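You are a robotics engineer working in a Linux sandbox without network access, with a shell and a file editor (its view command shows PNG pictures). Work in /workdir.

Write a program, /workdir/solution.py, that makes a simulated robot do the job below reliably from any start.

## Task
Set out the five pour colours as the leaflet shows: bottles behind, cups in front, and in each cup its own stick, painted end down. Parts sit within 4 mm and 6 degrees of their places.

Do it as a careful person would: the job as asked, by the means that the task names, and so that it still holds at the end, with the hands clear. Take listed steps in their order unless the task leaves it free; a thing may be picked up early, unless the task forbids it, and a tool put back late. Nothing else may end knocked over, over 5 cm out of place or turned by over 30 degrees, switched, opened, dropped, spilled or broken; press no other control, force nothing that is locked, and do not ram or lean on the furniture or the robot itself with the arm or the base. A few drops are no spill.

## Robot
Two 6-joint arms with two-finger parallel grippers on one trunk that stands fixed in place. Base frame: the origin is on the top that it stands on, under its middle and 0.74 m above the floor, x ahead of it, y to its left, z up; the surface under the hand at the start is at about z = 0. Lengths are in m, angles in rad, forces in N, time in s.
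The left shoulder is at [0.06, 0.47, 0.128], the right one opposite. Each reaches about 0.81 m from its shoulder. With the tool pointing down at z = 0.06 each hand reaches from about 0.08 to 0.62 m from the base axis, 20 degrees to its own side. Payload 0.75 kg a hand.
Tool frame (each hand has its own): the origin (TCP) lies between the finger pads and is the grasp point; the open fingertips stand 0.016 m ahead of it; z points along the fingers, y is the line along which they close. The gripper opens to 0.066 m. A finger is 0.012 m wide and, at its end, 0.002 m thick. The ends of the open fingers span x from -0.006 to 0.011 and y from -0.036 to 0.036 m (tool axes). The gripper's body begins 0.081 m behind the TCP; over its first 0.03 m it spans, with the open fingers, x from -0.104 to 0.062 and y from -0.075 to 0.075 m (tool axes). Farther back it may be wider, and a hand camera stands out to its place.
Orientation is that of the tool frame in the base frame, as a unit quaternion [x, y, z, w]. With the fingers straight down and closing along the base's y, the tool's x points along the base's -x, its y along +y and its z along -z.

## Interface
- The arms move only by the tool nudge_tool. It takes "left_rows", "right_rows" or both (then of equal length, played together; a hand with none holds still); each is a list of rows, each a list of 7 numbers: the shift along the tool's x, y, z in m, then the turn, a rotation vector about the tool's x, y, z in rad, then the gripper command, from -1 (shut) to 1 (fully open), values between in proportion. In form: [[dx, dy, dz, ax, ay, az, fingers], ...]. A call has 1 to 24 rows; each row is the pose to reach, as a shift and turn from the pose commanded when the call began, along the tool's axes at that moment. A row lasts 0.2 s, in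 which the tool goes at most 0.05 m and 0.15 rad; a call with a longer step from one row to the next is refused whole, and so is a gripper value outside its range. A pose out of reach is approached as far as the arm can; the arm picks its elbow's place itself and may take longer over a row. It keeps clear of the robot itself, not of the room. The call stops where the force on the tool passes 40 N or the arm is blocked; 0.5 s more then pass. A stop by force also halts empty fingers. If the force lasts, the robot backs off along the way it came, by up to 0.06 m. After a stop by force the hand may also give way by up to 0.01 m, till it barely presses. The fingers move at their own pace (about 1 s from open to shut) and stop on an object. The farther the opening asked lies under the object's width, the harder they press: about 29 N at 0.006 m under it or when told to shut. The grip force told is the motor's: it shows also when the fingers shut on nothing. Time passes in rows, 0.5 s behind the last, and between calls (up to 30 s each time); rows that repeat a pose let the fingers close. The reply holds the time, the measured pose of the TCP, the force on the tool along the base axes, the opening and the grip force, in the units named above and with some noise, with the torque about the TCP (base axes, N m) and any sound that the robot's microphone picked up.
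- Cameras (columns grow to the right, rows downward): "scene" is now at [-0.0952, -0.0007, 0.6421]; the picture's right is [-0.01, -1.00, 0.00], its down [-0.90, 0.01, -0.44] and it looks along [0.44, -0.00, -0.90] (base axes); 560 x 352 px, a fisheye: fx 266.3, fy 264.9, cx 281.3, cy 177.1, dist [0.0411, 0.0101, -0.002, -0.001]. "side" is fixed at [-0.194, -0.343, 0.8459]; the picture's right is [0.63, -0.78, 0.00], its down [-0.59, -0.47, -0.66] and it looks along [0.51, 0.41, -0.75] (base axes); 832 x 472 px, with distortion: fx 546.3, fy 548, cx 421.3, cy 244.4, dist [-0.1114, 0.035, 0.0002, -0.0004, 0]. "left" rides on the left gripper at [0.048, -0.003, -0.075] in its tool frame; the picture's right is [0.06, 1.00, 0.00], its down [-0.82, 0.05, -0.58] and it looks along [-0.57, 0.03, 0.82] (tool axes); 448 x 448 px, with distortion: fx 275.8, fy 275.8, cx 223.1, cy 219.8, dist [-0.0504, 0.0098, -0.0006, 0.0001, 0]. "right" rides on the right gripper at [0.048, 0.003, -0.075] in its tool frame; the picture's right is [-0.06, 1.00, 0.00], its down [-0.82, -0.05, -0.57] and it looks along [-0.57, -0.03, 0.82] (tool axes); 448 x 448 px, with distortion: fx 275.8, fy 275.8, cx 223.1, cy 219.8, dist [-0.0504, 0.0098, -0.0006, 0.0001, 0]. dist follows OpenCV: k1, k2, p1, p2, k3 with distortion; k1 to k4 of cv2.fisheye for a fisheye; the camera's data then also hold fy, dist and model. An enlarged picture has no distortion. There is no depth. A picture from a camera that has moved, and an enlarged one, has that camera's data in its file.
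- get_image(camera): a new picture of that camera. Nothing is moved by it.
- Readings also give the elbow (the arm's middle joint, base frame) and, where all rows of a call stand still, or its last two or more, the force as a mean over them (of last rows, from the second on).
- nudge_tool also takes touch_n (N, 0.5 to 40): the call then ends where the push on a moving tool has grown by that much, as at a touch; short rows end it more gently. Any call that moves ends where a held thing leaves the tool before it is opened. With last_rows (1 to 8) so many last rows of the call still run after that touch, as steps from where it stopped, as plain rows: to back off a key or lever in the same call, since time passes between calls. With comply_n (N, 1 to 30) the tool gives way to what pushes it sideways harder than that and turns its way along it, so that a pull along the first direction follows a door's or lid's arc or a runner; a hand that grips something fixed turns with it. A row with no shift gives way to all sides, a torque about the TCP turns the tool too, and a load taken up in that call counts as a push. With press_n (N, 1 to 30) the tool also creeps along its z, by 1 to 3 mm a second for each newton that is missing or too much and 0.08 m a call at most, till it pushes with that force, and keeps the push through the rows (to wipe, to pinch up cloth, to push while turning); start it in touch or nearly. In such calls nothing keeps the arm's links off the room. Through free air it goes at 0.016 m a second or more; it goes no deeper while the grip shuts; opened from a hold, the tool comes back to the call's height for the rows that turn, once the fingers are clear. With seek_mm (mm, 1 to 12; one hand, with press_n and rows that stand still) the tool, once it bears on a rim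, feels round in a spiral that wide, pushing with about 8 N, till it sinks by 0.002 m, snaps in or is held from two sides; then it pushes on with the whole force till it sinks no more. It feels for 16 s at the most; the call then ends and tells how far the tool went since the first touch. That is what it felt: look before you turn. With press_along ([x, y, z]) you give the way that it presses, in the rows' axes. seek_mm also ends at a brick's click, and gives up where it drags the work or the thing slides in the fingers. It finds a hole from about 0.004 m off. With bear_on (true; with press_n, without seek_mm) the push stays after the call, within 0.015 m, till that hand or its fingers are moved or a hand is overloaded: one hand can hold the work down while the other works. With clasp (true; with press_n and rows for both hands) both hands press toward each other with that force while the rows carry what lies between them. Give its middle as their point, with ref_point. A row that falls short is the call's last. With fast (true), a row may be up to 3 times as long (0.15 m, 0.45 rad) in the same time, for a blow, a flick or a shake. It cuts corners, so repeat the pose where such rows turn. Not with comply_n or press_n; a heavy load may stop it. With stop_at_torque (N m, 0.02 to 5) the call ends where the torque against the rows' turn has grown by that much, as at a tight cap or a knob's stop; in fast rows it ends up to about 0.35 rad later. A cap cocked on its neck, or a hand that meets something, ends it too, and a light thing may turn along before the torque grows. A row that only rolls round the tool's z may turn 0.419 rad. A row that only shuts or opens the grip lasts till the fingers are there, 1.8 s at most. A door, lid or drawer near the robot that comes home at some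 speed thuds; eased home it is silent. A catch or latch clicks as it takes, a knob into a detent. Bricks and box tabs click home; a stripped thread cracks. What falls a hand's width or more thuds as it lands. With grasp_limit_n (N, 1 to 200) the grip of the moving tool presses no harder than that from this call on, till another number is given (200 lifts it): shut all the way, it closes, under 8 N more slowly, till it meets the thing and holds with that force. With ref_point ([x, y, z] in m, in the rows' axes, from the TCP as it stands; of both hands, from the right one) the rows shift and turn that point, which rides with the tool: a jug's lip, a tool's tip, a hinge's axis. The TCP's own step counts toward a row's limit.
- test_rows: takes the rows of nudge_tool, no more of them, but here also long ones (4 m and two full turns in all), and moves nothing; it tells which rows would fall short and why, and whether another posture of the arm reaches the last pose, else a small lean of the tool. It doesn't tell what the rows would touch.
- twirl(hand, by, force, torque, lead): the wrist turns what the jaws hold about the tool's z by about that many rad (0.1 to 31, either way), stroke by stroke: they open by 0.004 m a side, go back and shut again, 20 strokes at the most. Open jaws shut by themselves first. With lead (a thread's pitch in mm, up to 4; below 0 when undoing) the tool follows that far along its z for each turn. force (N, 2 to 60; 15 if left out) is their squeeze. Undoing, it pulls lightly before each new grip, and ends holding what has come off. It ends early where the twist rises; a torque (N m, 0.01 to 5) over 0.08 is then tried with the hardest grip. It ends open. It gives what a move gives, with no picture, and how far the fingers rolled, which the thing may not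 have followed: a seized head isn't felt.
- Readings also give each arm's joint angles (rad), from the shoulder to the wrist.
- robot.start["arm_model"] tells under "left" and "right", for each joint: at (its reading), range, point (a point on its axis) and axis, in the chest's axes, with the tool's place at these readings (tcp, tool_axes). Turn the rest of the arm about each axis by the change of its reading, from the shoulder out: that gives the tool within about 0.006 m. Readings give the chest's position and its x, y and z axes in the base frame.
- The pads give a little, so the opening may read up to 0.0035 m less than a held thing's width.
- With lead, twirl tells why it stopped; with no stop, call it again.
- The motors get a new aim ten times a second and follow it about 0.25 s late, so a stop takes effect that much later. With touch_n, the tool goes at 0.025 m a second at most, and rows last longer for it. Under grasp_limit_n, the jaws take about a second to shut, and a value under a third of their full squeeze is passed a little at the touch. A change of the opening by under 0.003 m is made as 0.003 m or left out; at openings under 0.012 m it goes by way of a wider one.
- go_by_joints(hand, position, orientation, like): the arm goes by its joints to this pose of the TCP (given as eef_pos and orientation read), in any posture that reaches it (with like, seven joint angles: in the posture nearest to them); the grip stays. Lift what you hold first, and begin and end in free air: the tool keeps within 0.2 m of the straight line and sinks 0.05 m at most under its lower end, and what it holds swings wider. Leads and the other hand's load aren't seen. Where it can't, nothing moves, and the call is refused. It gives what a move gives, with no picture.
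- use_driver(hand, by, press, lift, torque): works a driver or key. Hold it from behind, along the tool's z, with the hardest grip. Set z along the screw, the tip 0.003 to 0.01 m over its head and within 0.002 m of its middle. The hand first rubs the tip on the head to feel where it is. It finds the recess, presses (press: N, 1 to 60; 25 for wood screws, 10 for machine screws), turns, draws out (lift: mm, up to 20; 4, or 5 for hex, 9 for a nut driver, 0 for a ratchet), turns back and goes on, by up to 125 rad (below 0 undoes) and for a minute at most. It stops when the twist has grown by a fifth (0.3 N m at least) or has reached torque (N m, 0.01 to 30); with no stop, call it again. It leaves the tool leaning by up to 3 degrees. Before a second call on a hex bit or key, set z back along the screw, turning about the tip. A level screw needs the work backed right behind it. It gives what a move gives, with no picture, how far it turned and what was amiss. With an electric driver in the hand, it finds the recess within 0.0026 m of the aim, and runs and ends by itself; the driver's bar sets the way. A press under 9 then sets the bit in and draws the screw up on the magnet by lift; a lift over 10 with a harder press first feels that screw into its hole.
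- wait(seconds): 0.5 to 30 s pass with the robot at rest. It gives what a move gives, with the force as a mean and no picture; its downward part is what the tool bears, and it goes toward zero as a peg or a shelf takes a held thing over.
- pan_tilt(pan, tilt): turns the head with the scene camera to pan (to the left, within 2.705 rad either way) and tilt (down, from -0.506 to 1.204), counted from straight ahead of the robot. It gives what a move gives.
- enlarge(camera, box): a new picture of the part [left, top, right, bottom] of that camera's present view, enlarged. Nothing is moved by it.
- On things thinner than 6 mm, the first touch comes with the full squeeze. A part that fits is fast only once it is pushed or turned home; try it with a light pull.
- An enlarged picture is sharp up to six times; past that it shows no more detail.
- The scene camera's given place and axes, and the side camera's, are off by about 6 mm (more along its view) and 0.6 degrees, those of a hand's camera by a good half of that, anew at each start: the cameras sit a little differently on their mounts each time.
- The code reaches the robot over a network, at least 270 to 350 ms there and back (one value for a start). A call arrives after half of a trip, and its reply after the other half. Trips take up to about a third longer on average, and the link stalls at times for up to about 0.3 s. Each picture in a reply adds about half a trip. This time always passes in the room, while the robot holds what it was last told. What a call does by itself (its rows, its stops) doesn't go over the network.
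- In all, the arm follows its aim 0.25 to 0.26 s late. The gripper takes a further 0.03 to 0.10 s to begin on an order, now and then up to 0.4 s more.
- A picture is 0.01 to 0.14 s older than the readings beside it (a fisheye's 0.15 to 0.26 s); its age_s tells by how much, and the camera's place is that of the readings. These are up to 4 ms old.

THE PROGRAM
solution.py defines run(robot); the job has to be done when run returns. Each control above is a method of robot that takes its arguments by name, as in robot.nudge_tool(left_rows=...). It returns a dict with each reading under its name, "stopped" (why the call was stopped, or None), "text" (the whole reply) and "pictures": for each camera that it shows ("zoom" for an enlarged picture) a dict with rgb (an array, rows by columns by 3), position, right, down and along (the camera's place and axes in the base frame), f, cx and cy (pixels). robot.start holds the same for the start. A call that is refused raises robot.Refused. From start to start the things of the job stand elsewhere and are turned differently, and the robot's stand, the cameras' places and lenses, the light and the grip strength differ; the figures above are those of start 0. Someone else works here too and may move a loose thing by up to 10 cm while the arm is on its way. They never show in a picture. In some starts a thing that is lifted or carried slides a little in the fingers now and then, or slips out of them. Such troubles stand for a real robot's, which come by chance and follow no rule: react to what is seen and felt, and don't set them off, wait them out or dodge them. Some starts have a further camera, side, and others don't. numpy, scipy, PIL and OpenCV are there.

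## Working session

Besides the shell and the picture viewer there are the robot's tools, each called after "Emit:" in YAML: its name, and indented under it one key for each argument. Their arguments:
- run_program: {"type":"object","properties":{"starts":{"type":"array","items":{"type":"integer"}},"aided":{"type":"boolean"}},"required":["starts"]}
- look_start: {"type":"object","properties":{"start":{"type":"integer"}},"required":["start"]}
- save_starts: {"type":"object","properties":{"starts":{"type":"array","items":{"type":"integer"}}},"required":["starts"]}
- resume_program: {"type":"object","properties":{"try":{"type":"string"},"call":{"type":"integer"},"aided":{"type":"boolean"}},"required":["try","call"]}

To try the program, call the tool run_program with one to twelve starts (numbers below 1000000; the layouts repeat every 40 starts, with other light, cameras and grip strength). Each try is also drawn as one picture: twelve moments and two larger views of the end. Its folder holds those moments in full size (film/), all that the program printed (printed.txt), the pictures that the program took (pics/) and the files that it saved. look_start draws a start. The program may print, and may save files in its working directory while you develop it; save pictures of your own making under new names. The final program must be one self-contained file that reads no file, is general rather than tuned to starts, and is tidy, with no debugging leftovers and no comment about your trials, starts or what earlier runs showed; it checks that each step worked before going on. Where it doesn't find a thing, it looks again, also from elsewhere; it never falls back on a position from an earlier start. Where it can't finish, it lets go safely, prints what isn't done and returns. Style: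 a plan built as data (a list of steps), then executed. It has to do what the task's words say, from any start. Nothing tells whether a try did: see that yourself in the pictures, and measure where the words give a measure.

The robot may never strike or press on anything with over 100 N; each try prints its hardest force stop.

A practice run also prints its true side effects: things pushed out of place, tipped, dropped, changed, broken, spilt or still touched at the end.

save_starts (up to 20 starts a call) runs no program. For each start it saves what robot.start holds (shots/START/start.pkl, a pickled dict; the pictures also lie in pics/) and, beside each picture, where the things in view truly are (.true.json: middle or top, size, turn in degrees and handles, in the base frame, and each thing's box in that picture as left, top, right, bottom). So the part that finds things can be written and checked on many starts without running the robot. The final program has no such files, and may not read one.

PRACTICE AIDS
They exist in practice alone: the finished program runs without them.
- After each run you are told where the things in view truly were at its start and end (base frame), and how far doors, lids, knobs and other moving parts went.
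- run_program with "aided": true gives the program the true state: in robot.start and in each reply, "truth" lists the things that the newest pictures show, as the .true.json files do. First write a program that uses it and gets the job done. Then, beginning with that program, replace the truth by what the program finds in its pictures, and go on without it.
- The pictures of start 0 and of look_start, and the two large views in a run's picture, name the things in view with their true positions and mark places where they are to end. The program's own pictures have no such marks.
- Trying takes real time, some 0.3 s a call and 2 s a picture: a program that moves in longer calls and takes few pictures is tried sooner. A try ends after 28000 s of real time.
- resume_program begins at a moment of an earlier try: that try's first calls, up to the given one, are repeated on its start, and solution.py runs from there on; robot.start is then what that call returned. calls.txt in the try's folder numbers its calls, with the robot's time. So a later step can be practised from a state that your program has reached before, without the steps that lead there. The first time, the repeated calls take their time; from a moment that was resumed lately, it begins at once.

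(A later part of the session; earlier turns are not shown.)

View /workdir/dev/m.png

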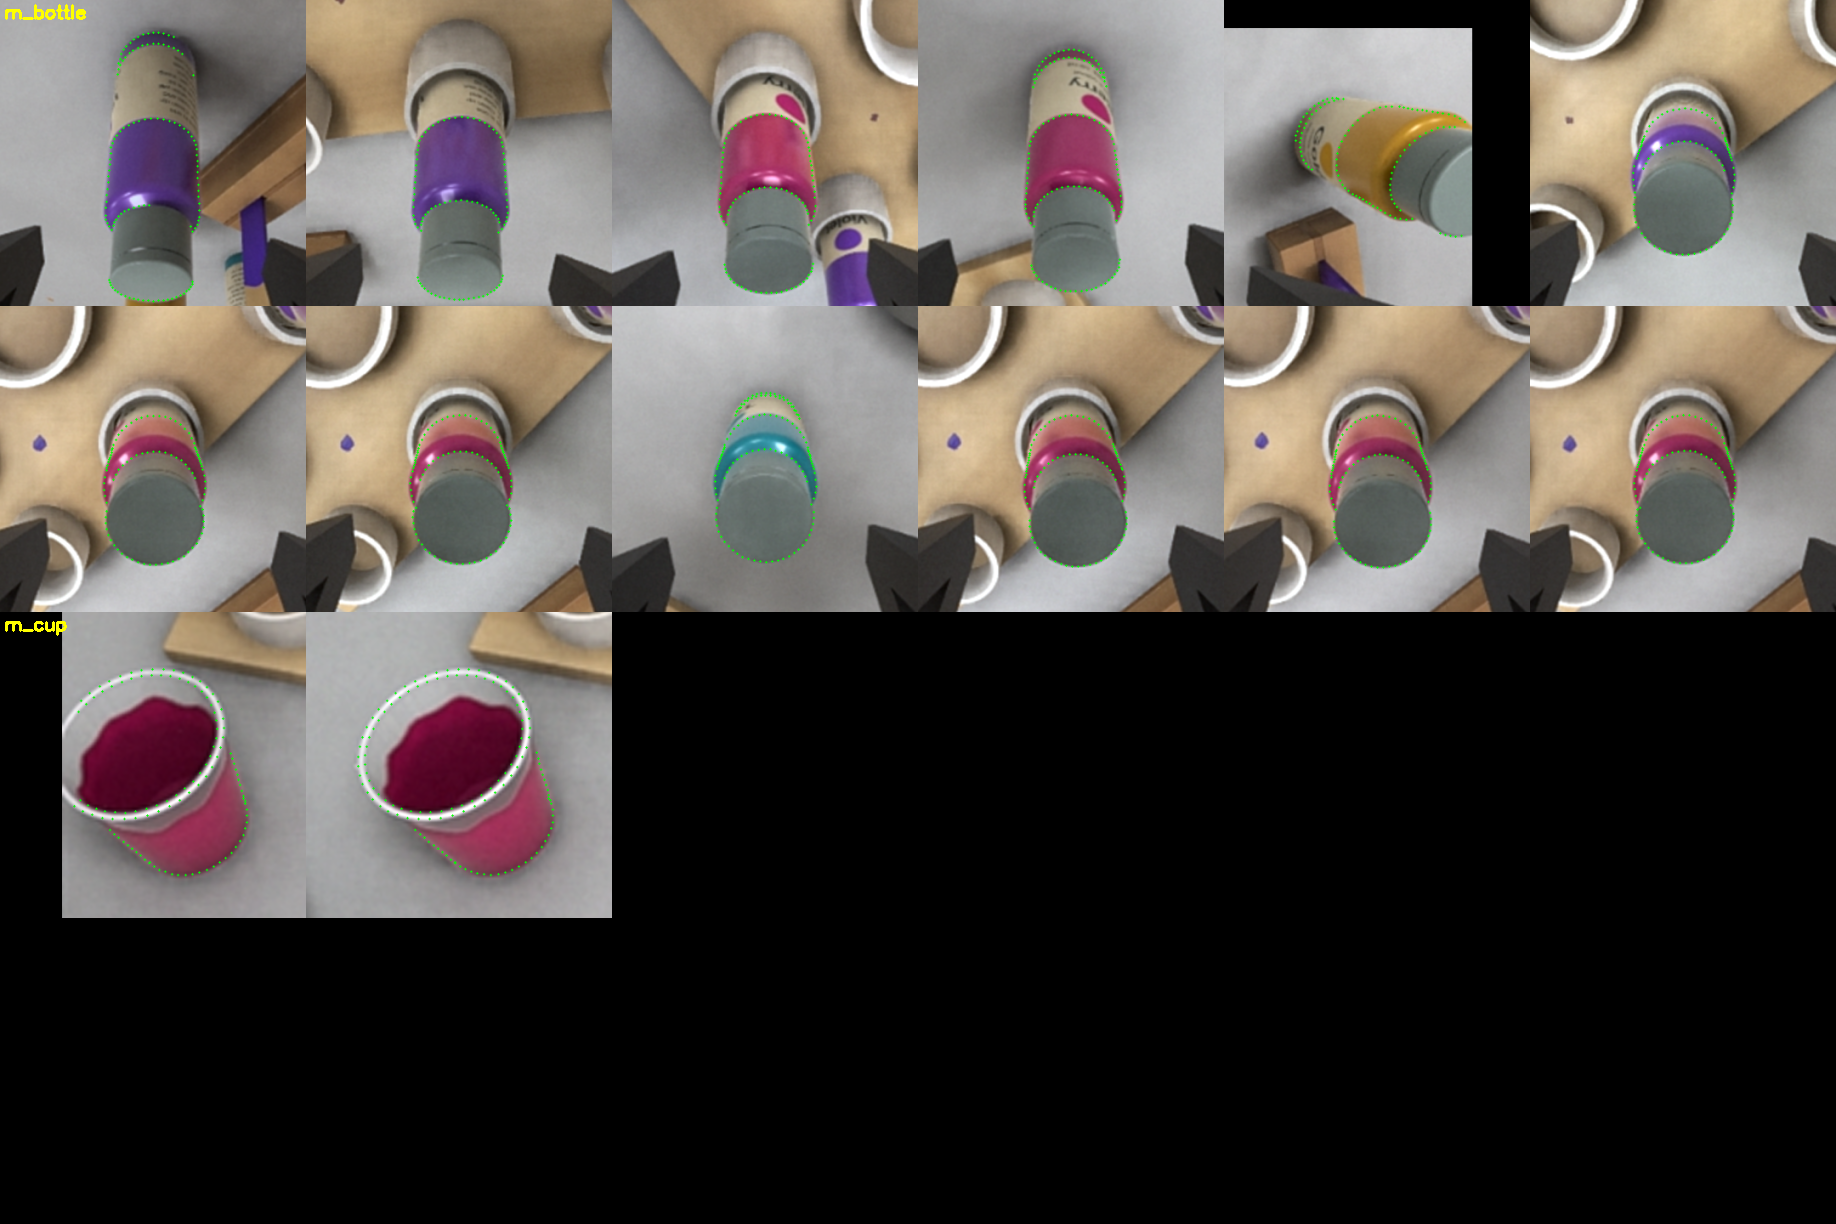

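```bash
cd /workdir/dev; wc -l src/*; cat src/10_base.py src/20_view.py
```

```text
  171 src/10_base.py
  224 src/20_view.py
  183 src/30_shapes.py
   80 src/40_kinematics.py
  172 src/50_arm.py
  207 src/60_finding.py
  148 src/70_planning.py
  258 src/80_job.py
 1443 total
"""Sets out the five pour colours on the tray as the leaflet shows: bottles, then cups, then sticks.

The head camera finds the tray, the leaflet and the things. The tray's rings then serve as a
calibration target for both arms, and every grasp and set-down is aimed by the hand's own camera.
What one arm cannot bring to its place is passed to the other: bottles and cups by way of the
table, sticks from hand to hand.
"""
import functools
import itertools
from collections import namedtuple

import cv2
import numpy as np
from scipy.optimize import least_squares, linear_sum_assignment
from scipy.spatial.distance import cdist
from scipy.spatial.transform import Rotation

# Hue (degrees), its tolerance, least saturation, and the two channels whose contrast shows the paint.
PAINTS = {
    "copper": (13, 9, 0.26, 0, 1),
    "teal": (190, 22, 0.22, 1, 0),
    "violet": (261, 22, 0.22, 2, 1),
    "berry": (338, 14, 0.30, 0, 1),
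    "gold": (38, 6, 0.57, 1, 2),
}

# The tray: x to the back, y to the left, origin on the table under its middle.
PITCH, BOARD_TOP, BOARD_HALF = 0.08, 0.012, (0.067, 0.205)
Ring = namedtuple("Ring", "x inner outer top")
RINGS = {"bottle": Ring(0.036, 0.0185, 0.0218, 0.040), "cup": Ring(-0.036, 0.0251, 0.0285, 0.034)}

# The things: origin at the foot, z along the axis; a stick's x is the normal of its face.
BOTTLE_R, BOTTLE_H, BOTTLE_HEEL, SHOULDER = 0.016, 0.104, 0.003, 0.079
LABEL_FROM, LABEL_TO, CAP_R, CAP_FROM = 0.011, 0.051, 0.0125, 0.085
CUP_FOOT_R, CUP_TOP_R, CUP_RIM_R, CUP_LIP_R, CUP_H, CUP_PAINT = 0.020, 0.027, 0.0285, 0.0265, 0.069, 0.052
STICK_L, STICK_W, STICK_T, STICK_PAINT = 0.114, 0.014, 0.002, 0.062
PAINT_LEVELS = {"bottle": (0.008, 0.065), "cup": (0.028,), "stick": (0.03, 0.045)}
RACK_TOP, RACK_FLOOR, RACK_HALF = 0.030, 0.006, (0.022, 0.105)

# The gripper, in tool axes: the middle of a pad, and the corners that the hand's camera sees of an open finger.
FULL_OPEN, PAD_X = 0.066, 0.003
FINGER_CORNERS = [(0.0083, 0.033, 0.017), (-0.0018, 0.033, 0.017), (0.0109, 0.045, -0.001), (-0.0137, 0.036, -0.019)]
FINGER_SLICES = [0.017, 0.007, -0.005, -0.019, -0.037, -0.058, -0.08]
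GRIPPER_BOXES = [((-0.023, -0.077, -0.105), (0.023, 0.077, -0.077)), ((-0.042, -0.026, -0.14), (0.029, 0.026, -0.083)),
                 ((-0.113, -0.026, -0.14), (-0.04, 0.026, -0.087)), ((0.022, -0.015, -0.093), (0.064, 0.015, -0.067))]

# The leaflet: origin in the middle of its foot edge. Its pictures show the five places from left to right,
# between the given spots (to the left, up the card).
CARD_HALF, CARD_LENGTH, CARD_LEAN = 0.21, 0.302, np.radians(29.5)
CARD_PLAN = ((-0.0742, 0.047), (-0.1962, 0.0885))
CARD_ROWS = [((-0.0885, 0.059), (-0.1835, 0.059)), ((-0.0885, 0.213), (-0.176, 0.2005)),
             ((0.0395, 0.221), (-0.0475, 0.208)), ((0.044, 0.076), (-0.042, 0.063))]

X, Y, Z = np.eye(3)


class Trouble(Exception):
    """A step did not work out; the message says what was seen or felt."""


# ---------------------------------------------------------------- geometry

def turn(vector):
    return cv2.Rodrigues(np.asarray(vector, float))[0]


def turn_of(R):
    return Rotation.from_matrix(R).as_rotvec()


def about(axis, angles):
    """Rotations about one axis by any number of angles."""
    K, angles = np.cross(np.eye(3), axis), np.asarray(angles, float)[..., None, None]
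    return np.eye(3) + np.sin(angles) * K + (1 - np.cos(angles)) * (K @ K)


def pose(position=(0, 0, 0), R=np.eye(3)):
    T = np.zeros(np.broadcast_shapes(np.shape(position)[:-1], R.shape[:-2]) + (4, 4))
    T[..., :3, :3], T[..., :3, 3], T[..., 3, 3] = R, position, 1
    return T


def inv(T):
    return np.linalg.inv(T)


def apply(T, points):
    """One pose applied to any array of points, or many poses to a list of points."""
    moved = np.asarray(points, float) @ np.swapaxes(T[..., :3, :3], -1, -2)
    return moved + (T[:3, 3] if T.ndim == 2 else T[..., None, :3, 3])


def shifted(T, shift):
    return pose(T[..., :3, 3] + shift, T[..., :3, :3])


def twist(six):
    return pose(six[:3], turn(six[3:]))


def offset(A, B):
    """The shift and the turn, in base axes, that lead from pose A to pose B."""
    return np.concatenate([B[..., :3, 3] - A[..., :3, 3], turn_of((B @ inv(A))[..., :3, :3])], -1)


def between(A, B, share):
    d = offset(A, B) * share
    return pose(A[:3, 3] + d[:3], turn(d[3:]) @ A[:3, :3])


def norm(v):
    return np.linalg.norm(v, axis=-1)


def unit(v):
    return v / (norm(v)[..., None] + 1e-12)


def wrap(angle):
    return (angle + np.pi) % (2 * np.pi) - np.pi


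def swing(a, b):
    """The least rotation that takes direction a to direction b."""
    axis = np.cross(a, b)
    return turn(unit(axis) * np.arctan2(norm(axis), np.dot(a, b)))


def lean_of(T):
    return np.arccos(np.clip(T[..., 2, 2], -1, 1))


def grid(*axes):
    return np.stack(np.meshgrid(*axes, indexing="ij"), -1).reshape(-1, len(axes))


def steps(half, step):
    n = int(np.ceil(half / step - 1e-9))
    return np.arange(-n, n + 1) * step


def circle(z, radius, n=24):
    a = np.arange(n) * 2 * np.pi / n
    return np.stack([radius * np.cos(a), radius * np.sin(a), np.full(n, z)], 1)


Solid = namedtuple("Solid", "T half radius")


def box(T, centre, half):
    return Solid(T @ pose(centre), np.array(half), 0.0)


def cylinder(T, low, high, radius):
    return Solid(T @ pose([0, 0, (low + high) / 2]), np.array([0, 0, (high - low) / 2]), radius)


def distance(points, solids):
    """Signed distance of points to the nearest solid, for distances up to 0.1 m."""
    flat = points.reshape(-1, 3).astype(np.float32)
    nearest = np.full(len(flat), 0.1, np.float32)
    low, high = flat.min(0), flat.max(0)
    for T, half, radius in solids:
        if norm(np.clip(T[:3, 3], low, high) - T[:3, 3]) > norm(half) + radius + 0.1:
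            continue
        T, half = T.astype(np.float32), half.astype(np.float32)
        x, y, z = np.abs(T[:3, :3].T @ (flat - T[:3, 3]).T) - half[:, None]
        across = np.hypot(np.maximum(x, 0), np.maximum(y, 0)) + np.minimum(np.maximum(x, y), 0) - radius
        outside = np.hypot(np.maximum(across, 0), np.maximum(z, 0))
        nearest = np.minimum(nearest, outside + np.minimum(np.maximum(across, z), 0))
    return nearest.reshape(points.shape[:-1])
# ---------------------------------------------------------------- pictures

def sample(image, uv):
    flat = uv.reshape(-1, 2).astype(np.float32)
    padded = np.concatenate([flat, np.zeros((1024 - len(flat) % 1024, 2), np.float32)]).reshape(-1, 1024, 2)
    values = cv2.remap(image, padded, None, cv2.INTER_LINEAR, borderMode=cv2.BORDER_REPLICATE)
    return values.reshape((-1,) + image.shape[2:])[:len(flat)].reshape(uv.shape[:-1] + image.shape[2:])


def ramp(value, middle, width):
    return np.clip(0.5 + (value - middle) / width, 0, 1)


def camera_pose(picture):
    u, _, vt = np.linalg.svd(np.array([picture["right"], picture["down"], picture["along"]], float).T)
    return pose(picture["position"], u @ vt)


class View:
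    """A picture with its lens and pose, white-balanced so that the table is grey 1."""

    def __init__(self, picture, T, white=None):
        self.T = T
        self.f = np.array([picture["f"], picture.get("fy", picture["f"])], float)
        self.c = np.array([picture["cx"], picture["cy"]], float)
        self.lens, self.k = picture.get("model"), picture.get("dist")
        raw = np.asarray(picture["rgb"], np.float32)
        self.size = np.array(raw.shape[1::-1])
        self.white = self.table_colour(raw, white)
        self.rgb = raw / self.white
        self.maps = {}

    @property
    def eye(self):
        return self.T[:3, 3]

    def table_colour(self, raw, otherwise):
        uv = grid(np.arange(4, self.size[0], 8), np.arange(4, self.size[1], 8))
        ray = self.ray(uv)
        spot = self.eye - ray * self.eye[2] / np.minimum(ray[:, 2:], -1e-3)
        colours = raw[uv[:, 1], uv[:, 0]]
        grey = (colours.max(1) > 90) & (colours.min(1) > 0.76 * colours.max(1))
        table = grey & (abs(spot[:, 0] - 0.3) < 0.27) & (abs(spot[:, 1]) < 0.6)
        if table.sum() > 200:
            return np.median(colours[table], 0)
        if otherwise is not None:
            return otherwise
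        return np.median(colours[grey] if grey.any() else colours + 1, 0)

    def bend(self, xy):
        r2, k = (xy ** 2).sum(-1, keepdims=True), self.k
        if self.lens == "fisheye":
            r = np.sqrt(r2) + 1e-12
            t = np.arctan(r)
            return xy / r * t * (1 + k[0] * t ** 2 + k[1] * t ** 4 + k[2] * t ** 6 + k[3] * t ** 8)
        if self.lens is None:
            return xy
        r2, x, y = np.minimum(r2, 3), xy[..., :1], xy[..., 1:]
        skew = [2 * k[2] * x * y + k[3] * (r2 + 2 * x * x), k[2] * (r2 + 2 * y * y) + 2 * k[3] * x * y]
        return xy * (1 + k[0] * r2 + k[1] * r2 ** 2 + k[4] * r2 ** 3) + np.concatenate(skew, -1)

    def px(self, points):
        local = (np.asarray(points, float) - self.eye) @ self.T[:3, :3]
        return self.bend(local[..., :2] / np.maximum(local[..., 2:], 2e-3)) * self.f + self.c

    def ray(self, uv):
        bent = (np.asarray(uv, float) - self.c) / self.f
        xy = bent
        for _ in range(12 if self.lens else 0):
            xy = xy + bent - self.bend(xy)
        return np.concatenate([xy, np.ones_like(xy[..., :1])], -1) @ self.T[:3, :3].T

    def on_level(self, uv, z):
        ray = self.ray(uv)
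        return self.eye + ray * (z - self.eye[2]) / np.minimum(ray[..., 2:], -1e-3)

    def holds(self, uv, margin=3):
        return ((uv >= margin) & (uv <= self.size - 1 - margin)).all(-1)

    def scale(self, point):
        """Pixels to the metre at that point."""
        return self.f[0] / max((point - self.eye) @ self.T[:3, 2], 0.03)

    def map(self, name):
        if name not in self.maps:
            self.maps[name] = self.make_map(name)
        return self.maps[name]

    def make_map(self, name):
        if name == "soft":
            return cv2.GaussianBlur(self.rgb, (0, 0), 0.7)
        soft = self.map("soft")
        if name == "hsv":
            return cv2.cvtColor(soft, cv2.COLOR_RGB2HSV)
        if name == "light":
            return np.log((soft.min(2) + soft.mean(2)) / 2 + 0.13)
        if name == "shade":
            return -np.minimum(soft.max(2), 0.7)
        if name == "warm":
            return (soft[..., 0] - soft[..., 2]) / (soft[..., 0] + soft[..., 2] + 0.1)
        if name == "robot":
            dark = (soft.max(2) < 0.42) & (np.ptp(soft, axis=2) < 0.06)
            dark = cv2.morphologyEx(dark.astype(np.float32), cv2.MORPH_OPEN, np.ones((3, 3)))
            return cv2.dilate(cv2.morphologyEx(dark, cv2.MORPH_CLOSE, np.ones((7, 7))), np.ones((5, 5)))
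        high, low = PAINTS[name][3:]
        return (soft[..., high] - soft[..., low]) / (soft[..., high] + soft[..., low] + 0.1)

    def tint(self, hue, tolerance, least, most=2.0):
        h, s, v = self.map("hsv").transpose(2, 0, 1)
        near = 1 - ramp(abs((h - hue + 180) % 360 - 180), tolerance, 4)
        return near * ramp(s, least, 0.1) * (1 - ramp(s, most, 0.1)) * ramp(s * v, 0.07, 0.04)

    def paint(self, colour):
        """How surely each pixel shows that paint."""
        if ("paint", colour) not in self.maps:
            self.maps["paint", colour] = self.tint(*PAINTS[colour][:3])
        return self.maps["paint", colour]

    def ridges(self, width):
        """Bright bands up to that many pixels wide."""
        size = int(2 * width + 5) | 1
        kernel = cv2.getStructuringElement(cv2.MORPH_ELLIPSE, (size, size))
        return np.minimum(cv2.morphologyEx(self.map("light"), cv2.MORPH_TOPHAT, kernel), 0.3) * (1 - self.map("robot"))


# ---------------------------------------------------------------- fitting outlines to edges

# Points of an outline, its direction there, and the way across it in which the named map falls.
Edge = namedtuple("Edge", "points along across map")
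Fit = namedtuple("Fit", "T information matched share")


def hoop(z, radius, name, across, eye=None, side=0, n=48):
    """A circle round the axis; across is (outward, upward); side keeps the near (1) or far (-1) part."""
    points = circle(z, radius, n)
    outward = circle(0, 1, n)
    keep = np.ones(n, bool) if not side else side * (outward @ eye - radius) > 0
    return Edge(points[keep], np.cross(Z, outward)[keep], (across[0] * outward + across[1] * Z)[keep], name)


def line(start, end, across, name, n=10):
    points = np.linspace(start, end, n)
    return Edge(points, np.tile(unit(points[-1] - points[0]), (n, 1)), np.tile(across, (n, 1)), name)


def flanks(low, high, name, eye, n=10):
    """The two lines that bound a cone from (z, radius) low to high, as seen from the eye."""
    slope = (high[1] - low[1]) / (high[0] - low[0])
    cosine = (low[1] + slope * (eye[2] - low[0])) / max(norm(eye[:2]), 1e-6)
    if abs(cosine) > 0.9:
        return []
    outward = [turn(Z * (np.arctan2(eye[1], eye[0]) + side * np.arccos(cosine))) @ X for side in (-1, 1)]
    return [line(o * low[1] + Z * low[0], o * high[1] + Z * high[0], o, name, n) for o in outward]


def unblocked(points, eye, solids):
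    if not solids or not len(points):
        return np.ones(len(points), bool)
    way = eye - points
    along = np.minimum(np.geomspace(0.004, 0.2, 26), 0.8 * norm(way)[:, None])
    return distance(points[:, None] + along[..., None] * unit(way)[:, None], solids).min(1) > 0


def project_outline(view, outline, T, solids):
    """The outline's visible points: model points, pixels, image normals and the names of their maps."""
    edges = outline(apply(inv(T), view.eye))
    points, along, across = (np.concatenate([edge[i] for edge in edges]) for i in range(3))
    names = np.concatenate([[edge.map] * len(edge.points) for edge in edges])
    uv = view.px(apply(T, points))
    normal = unit(view.px(apply(T, points + 1e-4 * along)) - uv)[:, ::-1] * [1, -1]
    normal *= np.sign(((view.px(apply(T, points + 1e-4 * across)) - uv) * normal).sum(1, keepdims=True))
    seen = view.holds(uv, 4) & ((sample(view.map("robot"), uv) < 0.2) | (names == "shade"))
    seen[seen] = unblocked(apply(T, points[seen]), view.eye, solids)
    return points[seen], uv[seen], normal[seen], names[seen]


def fall(view, names, uv, normal):
    """How fast each point's map falls along its normal; uv may hold several places for each point."""
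    rate = np.zeros(uv.shape[:-1])
    for name in set(names):
        own = names == name
        step = normal[own, None] * 0.6
        rate[own] = sample(view.map(name), uv[own] - step) - sample(view.map(name), uv[own] + step)
    return rate * view.holds(uv)


def snap(view, outline, guesses, solids=()):
    """The guess at which the outline best lies on edges; the middle one is taken to show what is in sight."""
    points, _, normal, names = project_outline(view, outline, guesses[len(guesses) // 2], solids)
    if len(points) < 8:
        return guesses[len(guesses) // 2]
    uv = view.px(apply(guesses, points)).swapaxes(0, 1)
    return guesses[np.clip(fall(view, names, uv, normal), -0.02, 0.06).sum(0).argmax()]


def fit_outline(view, outline, T, frame, spread, solids=(), reaches=(3, 2, 1.5)):
    """Moves the outline onto the picture's edges; spread is the prior's, as shift and turn about frame."""
    start, six, prior = T, np.zeros(6), np.diag(1 / np.square(spread))
    for reach in reaches:
        points, uv, normal, names = project_outline(view, outline, T, solids)
        if len(points) < 8:
            return Fit(T, prior, 0, 0.0)
        across = steps(reach + 0.25, 0.25)
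        places = uv[:, None] + across[:, None] * normal[:, None]
        beside = normal[:, None, ::-1] * [1, -1]
        rate = sum(fall(view, names, places + side * beside, normal) for side in (-1, 0, 1)) / 3
        peak = rate[:, 1:-1].argmax(1) + 1
        before, top, after = (rate[np.arange(len(peak)), peak + i] for i in (-1, 0, 1))
        found = uv + normal * (across[peak] + (before - after) / (8 * (before - 2 * top + after) - 1e-9))[:, None]
        strength = np.clip(top / 0.05, 0, 1) ** 2 * (top > 0.012) * (top >= before) * (top >= after)
        found[strength == 0] = uv[strength == 0]

        def miss(motion):
            return ((view.px(apply(frame @ twist(motion) @ inv(frame) @ start, points)) - found) * normal).sum(1)

        for _ in range(4):
            misses = miss(six)
            J = np.stack([(miss(six + d) - misses) / 1e-6 for d in np.eye(6) * 1e-6], 1)
            weight = strength / (1 + (3 * misses / reach) ** 2) * min(1, 40 / (strength.sum() + 1e-6)) / 0.3 ** 2
            information = J.T @ (weight[:, None] * J) + prior
            six = six - np.linalg.solve(information, J.T @ (weight * misses) + prior @ six)
        T = frame @ twist(six) @ inv(frame) @ start
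    matched = int(((abs(miss(six)) < 0.9) & (strength > 0)).sum())
    return Fit(T, information, matched, matched / len(points))
```

```bash
cd /workdir/dev; cat src/30_shapes.py src/40_kinematics.py
```

```text
# ---------------------------------------------------------------- shapes

def socket_centre(kind, column):
    """In the tray's axes; column 0 is the leftmost."""
    return np.array([RINGS[kind].x, (2 - column) * PITCH, BOARD_TOP])


def tray_outline(_eye):
    edges = []
    for (kind, ring), column in itertools.product(RINGS.items(), range(5)):
        for radius, way in ((ring.inner, -1), (ring.outer, 1)):
            edge = hoop(ring.top - BOARD_TOP, radius, "light", (way, 0), n=36)
            edges.append(edge._replace(points=edge.points + socket_centre(kind, column)))
    return edges


def ring_middles():
    return np.concatenate([circle(ring.top - BOARD_TOP, (ring.inner + ring.outer) / 2, 14) + socket_centre(kind, column)
                           for kind, ring in RINGS.items() for column in range(5)])


def tray_solids(tray):
    rings = [cylinder(tray @ pose(socket_centre(kind, column)), 0, ring.top - BOARD_TOP, ring.outer)
             for kind, ring in RINGS.items() for column in range(5)]
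    return rings + [box(tray, Z * BOARD_TOP / 2, [*BOARD_HALF, BOARD_TOP / 2])]


def best_on_rings(view, guesses, rings):
    """The guess of the tray's pose that puts these points of its rings on bright bands."""
    width = 0.0035 * view.scale(guesses[len(guesses) // 2][:3, 3])
    bands = cv2.GaussianBlur(view.ridges(min(width, 9)), (0, 0), 2) - 0.05 * (1 - view.map("robot"))
    scores = []
    for part in np.array_split(guesses, len(guesses) // 2000 + 1):
        uv = view.px(apply(part, rings))
        scores.append((sample(bands, uv) * view.holds(uv)).sum(1))
    return guesses[np.concatenate(scores).argmax()]


def on_card(spots):
    spots = np.asarray(spots, float)
    return 0.004 * Z + spots[..., :1] * Y + spots[..., 1:] * (turn(Y * CARD_LEAN) @ Z)


def card_outline(_eye):
    edges = []
    for ((left, low), (right, high)), way in ((((CARD_HALF, 0.003), (-CARD_HALF, CARD_LENGTH)), 1), (CARD_PLAN, -1)):
        corners = on_card([(left, low), (right, low), (right, high), (left, high)])
        for start, end in zip(corners, np.roll(corners, -1, 0)):
            outward = unit((start + end) / 2 - corners.mean(0))
            edges.append(line(start + (end - start) / 20, end - (end - start) / 20, way * outward, "light", 9))
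    return edges


def card_solids(card):
    leaning = box(card @ pose(R=turn(Y * CARD_LEAN)), [0.03, 0, CARD_LENGTH / 2], [0.03, CARD_HALF, CARD_LENGTH / 2])
    return [leaning, box(card, [0.16, 0, 0.13], [0.04, CARD_HALF, 0.13])]


def finger_outline(_eye):
    """The edges round the open fingertips as the hand's camera sees them, in tool axes."""
    edges = []
    for side in (-1, 1):
        near, far, top, under = np.array(FINGER_CORNERS) * [1, side, 1]
        edges += [line(near + 0.1 * (top - near), top, X, "shade", 14),
                  line(near + 0.2 * (far - near), near + 0.8 * (far - near), -side * Y, "shade", 8),
                  line(far + 0.1 * (under - far), under, -side * Y, "shade", 14)]
    return edges


def cup_radius(z):
    return CUP_FOOT_R + (CUP_TOP_R - CUP_FOOT_R) * z / CUP_H


def stick_corners(low, high):
    return grid([-STICK_T / 2, STICK_T / 2], [-STICK_W / 2, STICK_W / 2], [low, high])


class Thing:
    """A bottle, cup or stick: its shape, its colour and where it was last seen."""

    def __init__(self, kind, colour):
        self.kind, self.colour, self.T = kind, colour, None

    def __str__(self):
        return f"the {self.colour} {self.kind}"

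    def solids(self, T=None):
        T = self.T if T is None else T
        if self.kind == "bottle":
            return [cylinder(T, 0, CAP_FROM, BOTTLE_R), cylinder(T, CAP_FROM, BOTTLE_H, CAP_R)]
        if self.kind == "cup":
            return [cylinder(T, 0, CUP_H / 2, cup_radius(CUP_H / 2)), cylinder(T, CUP_H / 2, CUP_H, CUP_RIM_R)]
        return [box(T, [0, 0, STICK_L / 2], [STICK_T / 2, STICK_W / 2, STICK_L / 2])]

    def spheres(self):
        """Rows of centre and radius that fill the thing, in its own axes."""
        if self.kind == "stick":
            return grid([0], [-0.004, 0.004], np.linspace(0.003, STICK_L - 0.003, 15), [0.003])
        levels = ([(z, BOTTLE_R) for z in (0.005, 0.03, 0.055, 0.08)] if self.kind == "bottle"
                  else [(z, cup_radius(z) + 0.001) for z in (0.005, 0.025, 0.045, 0.065)])
        return np.concatenate([np.c_[circle(z, r - 0.005, 8), np.full(8, 0.005)] for z, r in levels])

    def patches(self):
        """Convex parts from foot to top, each with 1 if painted, 0 if not, and None if it may be either."""
        def part(low, high):
            return np.concatenate([circle(*low, 16), circle(*high, 16)])

        if self.kind == "bottle":
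            return [(part((0, BOTTLE_R), (LABEL_FROM, BOTTLE_R)), 1),
                    (part((LABEL_FROM, BOTTLE_R), (LABEL_TO, BOTTLE_R)), 0),
                    (part((LABEL_TO, BOTTLE_R), (SHOULDER, BOTTLE_R)), 1),
                    (part((CAP_FROM, CAP_R), (BOTTLE_H, CAP_R)), 0)]
        if self.kind == "cup":
            return [(part((0, CUP_FOOT_R), (CUP_PAINT, cup_radius(CUP_PAINT))), 1)]
        return [(stick_corners(0, RACK_TOP - RACK_FLOOR), None), (stick_corners(RACK_TOP - RACK_FLOOR, STICK_PAINT), 1)]

    def outline(self, eye):
        paint = self.colour
        if self.kind == "bottle":
            return [hoop(BOTTLE_HEEL, BOTTLE_R, paint, (0, -1), eye, 1),
                    hoop(LABEL_FROM, BOTTLE_R, paint, (0, 1), eye, 1),
                    hoop(LABEL_TO, BOTTLE_R, paint, (0, -1), eye, 1),
                    hoop(SHOULDER, BOTTLE_R, paint, (1, 0), eye, -1),
                    hoop(CAP_FROM, CAP_R, paint, (0, 1), eye, 1),
                    hoop(BOTTLE_H - 0.0005, CAP_R, "light", (-1, 0), eye, -1),
                    *flanks((LABEL_TO + 0.002, BOTTLE_R), (SHOULDER - 0.002, BOTTLE_R), paint, eye)]
        if self.kind == "cup":
            foot = hoop(0.001, CUP_FOOT_R, paint, (1, 0), eye, 1)
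            sides = flanks((0.004, cup_radius(0.004)), (0.04, cup_radius(0.04)), paint, eye)
            return [hoop(CUP_H, CUP_RIM_R, "light", (1, 0)),
                    hoop(CUP_H, CUP_LIP_R, "light", (-1, 0)), *([foot] + sides if sides else [])]
        edges = []
        for side in (-1, 1):
            y = side * STICK_W / 2
            edges += [line([0, y, 0.004], [0, y, STICK_PAINT - 0.008], side * Y, paint, 16),
                      line([0, y, STICK_PAINT + 0.008], [0, y, STICK_L - 0.008], side * Y, "warm", 12)]
        outward = np.array([[0, np.cos(a), np.sin(a)] for a in np.linspace(0.4, np.pi - 0.4, 9)])
        tip = outward * STICK_W / 2 + Z * (STICK_L - STICK_W / 2)
        return edges + [Edge(tip, np.cross(X, outward), outward, "warm")]

    def lying(self):
        """Its pose when it lies on the table with its top toward x."""
        if self.kind == "cup":
            taper = np.arctan2(CUP_RIM_R - CUP_FOOT_R, CUP_H)
            return pose(Z * CUP_FOOT_R * np.cos(taper), turn(Y * (np.pi / 2 - taper)))
        return pose(Z * (BOTTLE_R if self.kind == "bottle" else STICK_T / 2), turn(Y * np.pi / 2))

    def own_blockers(self, T):
        """The cap hides part of a bottle's own outline."""
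        return [cylinder(T, CAP_FROM + 0.002, BOTTLE_H - 0.001, CAP_R - 0.0005)] if self.kind == "bottle" else []


def uncovered(view, solids, point):
    """Marks the pixels in which neither the robot nor one of these solids stands before that point."""
    mask = 1 - view.map("robot")
    for T, half, radius in solids:
        if 0.04 < (T[:3, 3] - view.eye) @ view.T[:3, 2] and norm(T[:3, 3] - view.eye) < norm(point - view.eye):
            shell = (grid(*np.c_[-half, half])[:, None] + circle(0, radius, 12)).reshape(-1, 3)
            hull = cv2.convexHull(view.px(apply(T, shell)).astype(np.float32))[:, 0]
            cv2.fillConvexPoly(mask, np.round(np.clip(hull, -4000, 4000)).astype(np.int32), 0.0)
    return mask


def likeness(view, thing, T, mask):
    """Overlap (0 to 1) of the thing's paint, were it at T, with that paint in the picture; and the share in sight."""
    patches = thing.patches()[::1 if apply(inv(T), view.eye)[2] > 0.05 else -1]
    hulls = [(cv2.convexHull(view.px(apply(T, points)).astype(np.float32))[:, 0], kind) for points, kind in patches]
    corners = np.concatenate([hull for hull, _ in hulls])
    border = 0.008 * view.scale(T[:3, 3])
    low, high = np.floor(corners.min(0) - border).astype(int), np.ceil(corners.max(0) + border).astype(int)
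    start, end = np.maximum(low, 0), np.minimum(high, view.size)
    if (end <= start).any() or (high - low).max() > 2 * view.size.max():
        return 0.0, 0.0
    drawn = np.zeros((high - low)[::-1], np.uint8)
    for hull, kind in hulls:
        cv2.fillConvexPoly(drawn, np.round((hull - low) * 16).astype(np.int32), 2 if kind is None else kind, shift=4)
    whole = (drawn == 1).sum()
    drawn = drawn[start[1] - low[1]:end[1] - low[1], start[0] - low[0]:end[0] - low[0]]
    window = np.s_[start[1]:end[1], start[0]:end[0]]
    paint, painted = view.paint(thing.colour)[window], drawn == 1
    counts = (drawn < 2) * np.maximum(mask[window], paint)
    union = (counts * np.maximum(paint, painted)).sum()
    return (counts * paint * painted).sum() / (union + 0.1 * whole + 1), (counts * painted).sum() / (whole + 1)
# ---------------------------------------------------------------- the arms' build

SHOULDERS = {"left": np.array([0.06, 0.47, 0.128]), "right": np.array([0.06, -0.47, 0.128])}
UPPER_ARM, FOREARM, HAND = np.array([0.05955, 0, 0.3]), 0.3, 0.1998
TOOL_AXES = np.array([[0, 0, 1.0], [0, 1, 0], [-1, 0, 0]])
DOWN = np.diag([-1.0, 1, -1])
JOINT_RANGES = np.array([[-2.4, -1.7, 0.45, -2.3, 0.3, -2.85], [2.4, 1.12, 2.95, 2.3, 2.08, 2.85]])
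JOINT_LEVERS = np.array([0.5, 0.5, 0.4, 0.25, 0.25, 0.2])


def chain(side, q):
    """Elbow, wrist and the tool's pose, for any number of postures."""
    upper = about(Z, q[..., 0]) @ about(Y, q[..., 1])
    fore = upper @ about(Y, q[..., 2] - np.pi / 2)
    hand = fore @ about(X, q[..., 3]) @ about(Y, q[..., 4]) @ about(X, q[..., 5])
    elbow = SHOULDERS[side] + upper @ UPPER_ARM
    wrist = elbow + FOREARM * fore[..., 0]
    return elbow, wrist, pose(wrist + HAND * hand[..., 0], hand @ TOOL_AXES)


def posture(side, T):
    """The joint angles, elbow up, for any number of tool poses; out of reach, the elbow comes out straight."""
    x, y, z = np.moveaxis(T[..., :3, 3] - HAND * T[..., :3, 2] - SHOULDERS[side], -1, 0)
    upper, crook = norm(UPPER_ARM), np.arctan2(UPPER_ARM[0], UPPER_ARM[2])
    bend = np.arccos(np.clip((x * x + y * y + z * z - upper ** 2 - FOREARM ** 2) / (2 * upper * FOREARM), -1, 1))
    waist, elbow = np.arctan2(y, x), bend + crook
    shoulder = np.arctan2(np.hypot(x, y), z) - np.arctan2(FOREARM * np.sin(bend), upper + FOREARM * np.cos(bend)) - crook
    W = about(Y, np.pi / 2 - shoulder - elbow) @ about(Z, -waist) @ T[..., :3, :3] @ TOOL_AXES.T
    wrist = [np.arctan2(W[..., 1, 0], -W[..., 2, 0]), np.arccos(np.clip(W[..., 0, 0], -1, 1)),
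             np.arctan2(W[..., 0, 1], W[..., 0, 2])]
    return np.stack([waist, shoulder, elbow, *wrist], -1)


def leeway(q):
    """How far each posture is from the ends of the joints' ranges; negative beyond them."""
    return np.minimum(q - JOINT_RANGES[0], JOINT_RANGES[1] - q).min(-1)


def joint_line(a, b, step):
    n = int(np.ceil(norm((b - a) * JOINT_LEVERS) / step)) + 1
    return np.linspace(a, b, n + 1)[1:]


def finger_solids(T, opening):
    solids = []
    for side, (tip, root) in itertools.product((-1, 1), zip(FINGER_SLICES, FINGER_SLICES[1:])):
        back = FINGER_SLICES[0] - (tip + root) / 2
        width, thickness = min(0.0052 + 0.31 * back, 0.026), min(0.0015 + 0.18 * back, 0.013)
        centre = [PAD_X, side * (opening / 2 + thickness), (tip + root) / 2]
        solids.append(box(T, centre, [width, thickness, (tip - root) / 2]))
    return solids


def gripper_solids(T, opening):
    body = [box(T, (np.array(low) + high) / 2, (np.array(high) - low) / 2) for low, high in GRIPPER_BOXES]
    return finger_solids(T, opening) + body


def filling(solids):
    """Rows of centre and radius of spheres that fill these boxes."""
    rows = []
    for T, half, _ in solids:
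        radius = min(0.012, half.min())
        counts = np.ceil(2 * (half - radius) / max(1.6 * radius, 0.006)).astype(int) + 1
        centres = grid(*(np.linspace(-h, h, n) for h, n in zip(half - radius, counts)))
        rows.append(np.c_[apply(T, centres), np.full(len(centres), radius + 0.0005)])
    return np.concatenate(rows)


def hand_spheres(opening):
    return np.r_[filling(gripper_solids(np.eye(4), opening)), grid([0], [0], [-0.16, -0.2], [0.038])]


def rod(start, end, radius):
    return cylinder(pose(start, swing(Z, unit(end - start))), -radius / 2, norm(end - start) + radius / 2, radius)


def plinth(side):
    T = pose(SHOULDERS[side] * [1, 1, 0])
    return [cylinder(T, 0, 0.025, 0.108), cylinder(T, 0, 0.16, 0.07)]
```

```bash
cd /workdir/dev; cat src/50_arm.py
```

```text
# ---------------------------------------------------------------- an arm

# Command less reading at which each joint comes to rest, going down and going up.
SLACK = np.array([[-2.5, -21, -18, -3, -2, -3], [2.5, -3, -4, 3, 4, 3]]) * 1e-3
# Spread of the faults that set the true tool off its reading: base pose, joint zeros, tool pose.
FAULT_SPREAD = np.array([12, 12, 8, 10, 10, 15, 12, 12, 12, 60, 60, 60, 1.5, 1.5, 3, 5, 5, 5]) * 1e-3
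Sighting = namedtuple("Sighting", "q camera covariance")


class Arm:
    """Moves in true poses: it learns its faults from sightings of the tray and leads its joints by their slack."""

    def __init__(self, robot, side):
        self.robot, self.side = robot, side
        self.faults, self.slack, self.sightings = np.zeros(18), SLACK.copy(), []
        self.command, self.anchored, self.white = None, False, None
        self.opening, self.load, self.hold = FULL_OPEN, None, None
        self.note(robot.start)
        self.mount = inv(self.reading) @ camera_pose(robot.start["pictures"][side])

    def note(self, reply):
        R = Rotation.from_quat(reply[f"{self.side}_orientation"]).as_matrix()
        self.reading = pose(reply[f"{self.side}_eef_pos"], R)
        self.q = posture(self.side, self.reading)
        self.width = reply[f"{self.side}_grip_width"]

    def pose_at(self, q, faults=None):
        base, zeros, tool = np.split(self.faults if faults is None else faults, 3)
        return twist(base) @ chain(self.side, q + zeros)[2] @ twist(tool)

    def joints_for(self, T):
        base, zeros, tool = np.split(self.faults, 3)
        return posture(self.side, inv(twist(base)) @ T @ inv(twist(tool))) - zeros

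    @property
    def T(self):
        return self.pose_at(self.q)

    def solids(self, q=None):
        q = self.q if q is None else q
        (elbow, wrist, _), T = chain(self.side, q), self.pose_at(q)
        links = [rod(SHOULDERS[self.side], elbow, 0.05), rod(elbow, wrist, 0.035), cylinder(T, -0.23, -0.135, 0.037)]
        return links + gripper_solids(T, self.width) + (self.load.solids(T @ self.hold) if self.load else [])

    def spheres(self):
        """The hand and what it holds, in tool axes."""
        parts = [hand_spheres(max(self.width, self.opening))]
        if self.load:
            held = self.load.spheres()
            parts.append(np.c_[apply(self.hold, held[:, :3]), held[:, 3]])
        return np.concatenate(parts)

    def clearance(self, q, spheres, solids):
        """The gap that hand and forearm keep in each of these postures."""
        elbow, wrist, _ = chain(self.side, q)
        forearm = np.linspace(elbow, wrist, 7, axis=-2)
        hand = distance(apply(self.pose_at(q), spheres[:, :3]), solids + plinth(self.side)) - spheres[:, 3]
        return np.minimum(hand.min(-1), distance(forearm, solids).min(-1) - 0.04)

    # ---- moving

    def anchor(self):
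        """Rows count from the commanded pose, which is known again after a move by joints."""
        T = chain(self.side, self.q + SLACK.mean(0))[2]
        try:
            self.note(self.robot.go_by_joints(hand=self.side, position=T[:3, 3].tolist(),
                                              orientation=Rotation.from_matrix(T[:3, :3]).as_quat().tolist()))
            self.command, self.anchored = T, True
        except self.robot.Refused:
            pass

    def send(self, commands, **options):
        if self.command is None:
            self.command = chain(self.side, self.q + SLACK.mean(0))[2]
        poses = [self.command]
        for T in commands:
            start, step = poses[-1], offset(poses[-1], T)
            parts = int(max(norm(step[:3]) / 0.048, norm(step[3:]) / 0.125)) + 1
            poses += [between(start, T, (i + 1) / parts) for i in range(parts)]
        for batch in np.array_split(np.array(poses[1:]), (len(poses) + 14) // 16):
            local = inv(self.command) @ batch
            fingers = np.full(len(batch), np.clip(2 * self.opening / FULL_OPEN - 1, -1, 1))
            rows = np.c_[local[:, :3, 3], turn_of(local[:, :3, :3]), fingers]
            reply = self.robot.nudge_tool(**{f"{self.side}_rows": rows.tolist()}, **options)
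            self.note(reply)
            self.command = batch[-1]
            if reply["stopped"]:
                self.command, self.anchored = None, False
                raise Trouble(f"the {self.side} arm stopped: {reply['stopped']}")

    def follow(self, path, free=True):
        """Goes through these postures; in free air it also learns the slack from where it comes to rest."""
        at, way, aims = self.q, np.zeros(6, int), []
        aim = self.q + self.slack.mean(0) if self.command is None else posture(self.side, self.command)
        for goal in path:
            moving = abs(goal - at) > 0.0004
            turning = moving & (np.sign(goal - at) != way)
            way = np.where(moving, np.sign(goal - at), way).astype(int)
            lead = np.where(way > 0, self.slack[1], self.slack[0])
            if turning[:3].any() and not aims:
                aims.append(np.where(moving, at + lead, aim))
            at, aim = np.where(moving, goal, at), np.where(moving, goal + lead, aim)
            aims.append(aim)
        self.send(chain(self.side, np.array(aims + [aim]))[2])
        if free:
            seen = np.clip(aim - self.q, SLACK - 0.014, SLACK + 0.014)
            self.slack = np.where([way < 0, way > 0], seen, self.slack)

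    def glide(self, T, step=0.008, free=True):
        """Goes to T in a straight line."""
        start, gap = self.T, offset(self.T, T)
        n = int(max(norm(gap[:3]) / step, norm(gap[3:]) / 0.06)) + 1
        path = self.joints_for(np.array([between(start, T, (i + 1) / n) for i in range(n)]))
        if leeway(path).min() < min(-0.12, leeway(self.q) - 0.01):
            raise Trouble(f"the {self.side} arm is at the end of its reach")
        self.follow(path, free)

    def miss(self, T, point=np.zeros(3)):
        """How far that point of the tool is from where T would have it."""
        return apply(T, point) - apply(self.T, point)

    def settle(self, T, tolerance, point=np.zeros(3)):
        for _ in range(5):
            if norm(self.miss(T, point)) < tolerance and norm(offset(self.T, T)[3:]) < 0.015:
                return
            self.glide(T)

    def set_fingers(self, opening, **options):
        self.opening = opening
        self.send([chain(self.side, self.q + SLACK.mean(0))[2] if self.command is None else self.command], **options)

    # ---- seeing

    def look(self):
        view = View(self.robot.get_image(camera=self.side)["pictures"][self.side], self.T @ self.mount, self.white)
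        self.white = view.white
        return view

    def find_fingers(self, view):
        """Sets the camera's mount by the open fingertips in its picture."""
        view.T = self.mount
        T = snap(view, finger_outline, pose(grid(steps(0.012, 0.0004), steps(0.012, 0.0004), [0])))
        fit = fit_outline(view, finger_outline, T, pose(view.eye), [0.0035] * 3 + [0.006] * 3, reaches=(8, 5, 3, 2, 1.5))
        if fit.share > 0.7:
            self.mount = inv(fit.T) @ self.mount
        view.T = self.T @ self.mount
        return fit.share > 0.7

    def learn(self, view, tray, solids):
        """Refits the arm's faults with this picture of the tray; tells whether the tray was recognised."""
        doubt = [0.2, 0.06, 0.04, 0.03, 0.016][min(len(self.sightings), 4)]
        hand = pose(self.T[:3, 3])
        swings = Rotation.from_rotvec(grid(*[steps(doubt, min(doubt / 4, 0.016))] * 3)).as_matrix()
        guesses = hand @ pose(R=swings) @ inv(hand) @ tray
        rings = ring_middles()
        rings = rings[unblocked(apply(tray, rings), view.eye, solids)]
        fit = fit_outline(view, tray_outline, best_on_rings(view, guesses, rings), hand,
                          [0.01] * 3 + [0.04] * 3, solids, reaches=(7, 5, 3, 2, 1.5))
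        if fit.matched < 70 or fit.share < 0.55:
            return False
        self.sightings.append(Sighting(self.q, tray @ inv(fit.T) @ view.T, inv(fit.information)))
        q, cameras, covariances = (np.array(column) for column in zip(*self.sightings))
        noise = np.diag(np.square([0.0005] * 3 + [0.002] * 3)) * np.r_[np.ones(len(q) - 1), 0.04][:, None, None]
        weights = inv(np.linalg.cholesky(covariances + noise))

        def misses(scaled):
            gaps = offset(self.pose_at(q, scaled * FAULT_SPREAD), cameras @ inv(self.mount))
            return np.r_[(weights @ gaps[..., None]).ravel(), scaled]

        self.faults = least_squares(misses, self.faults / FAULT_SPREAD, loss="soft_l1", f_scale=2.5).x * FAULT_SPREAD
        view.T = self.T @ self.mount
        return True
```

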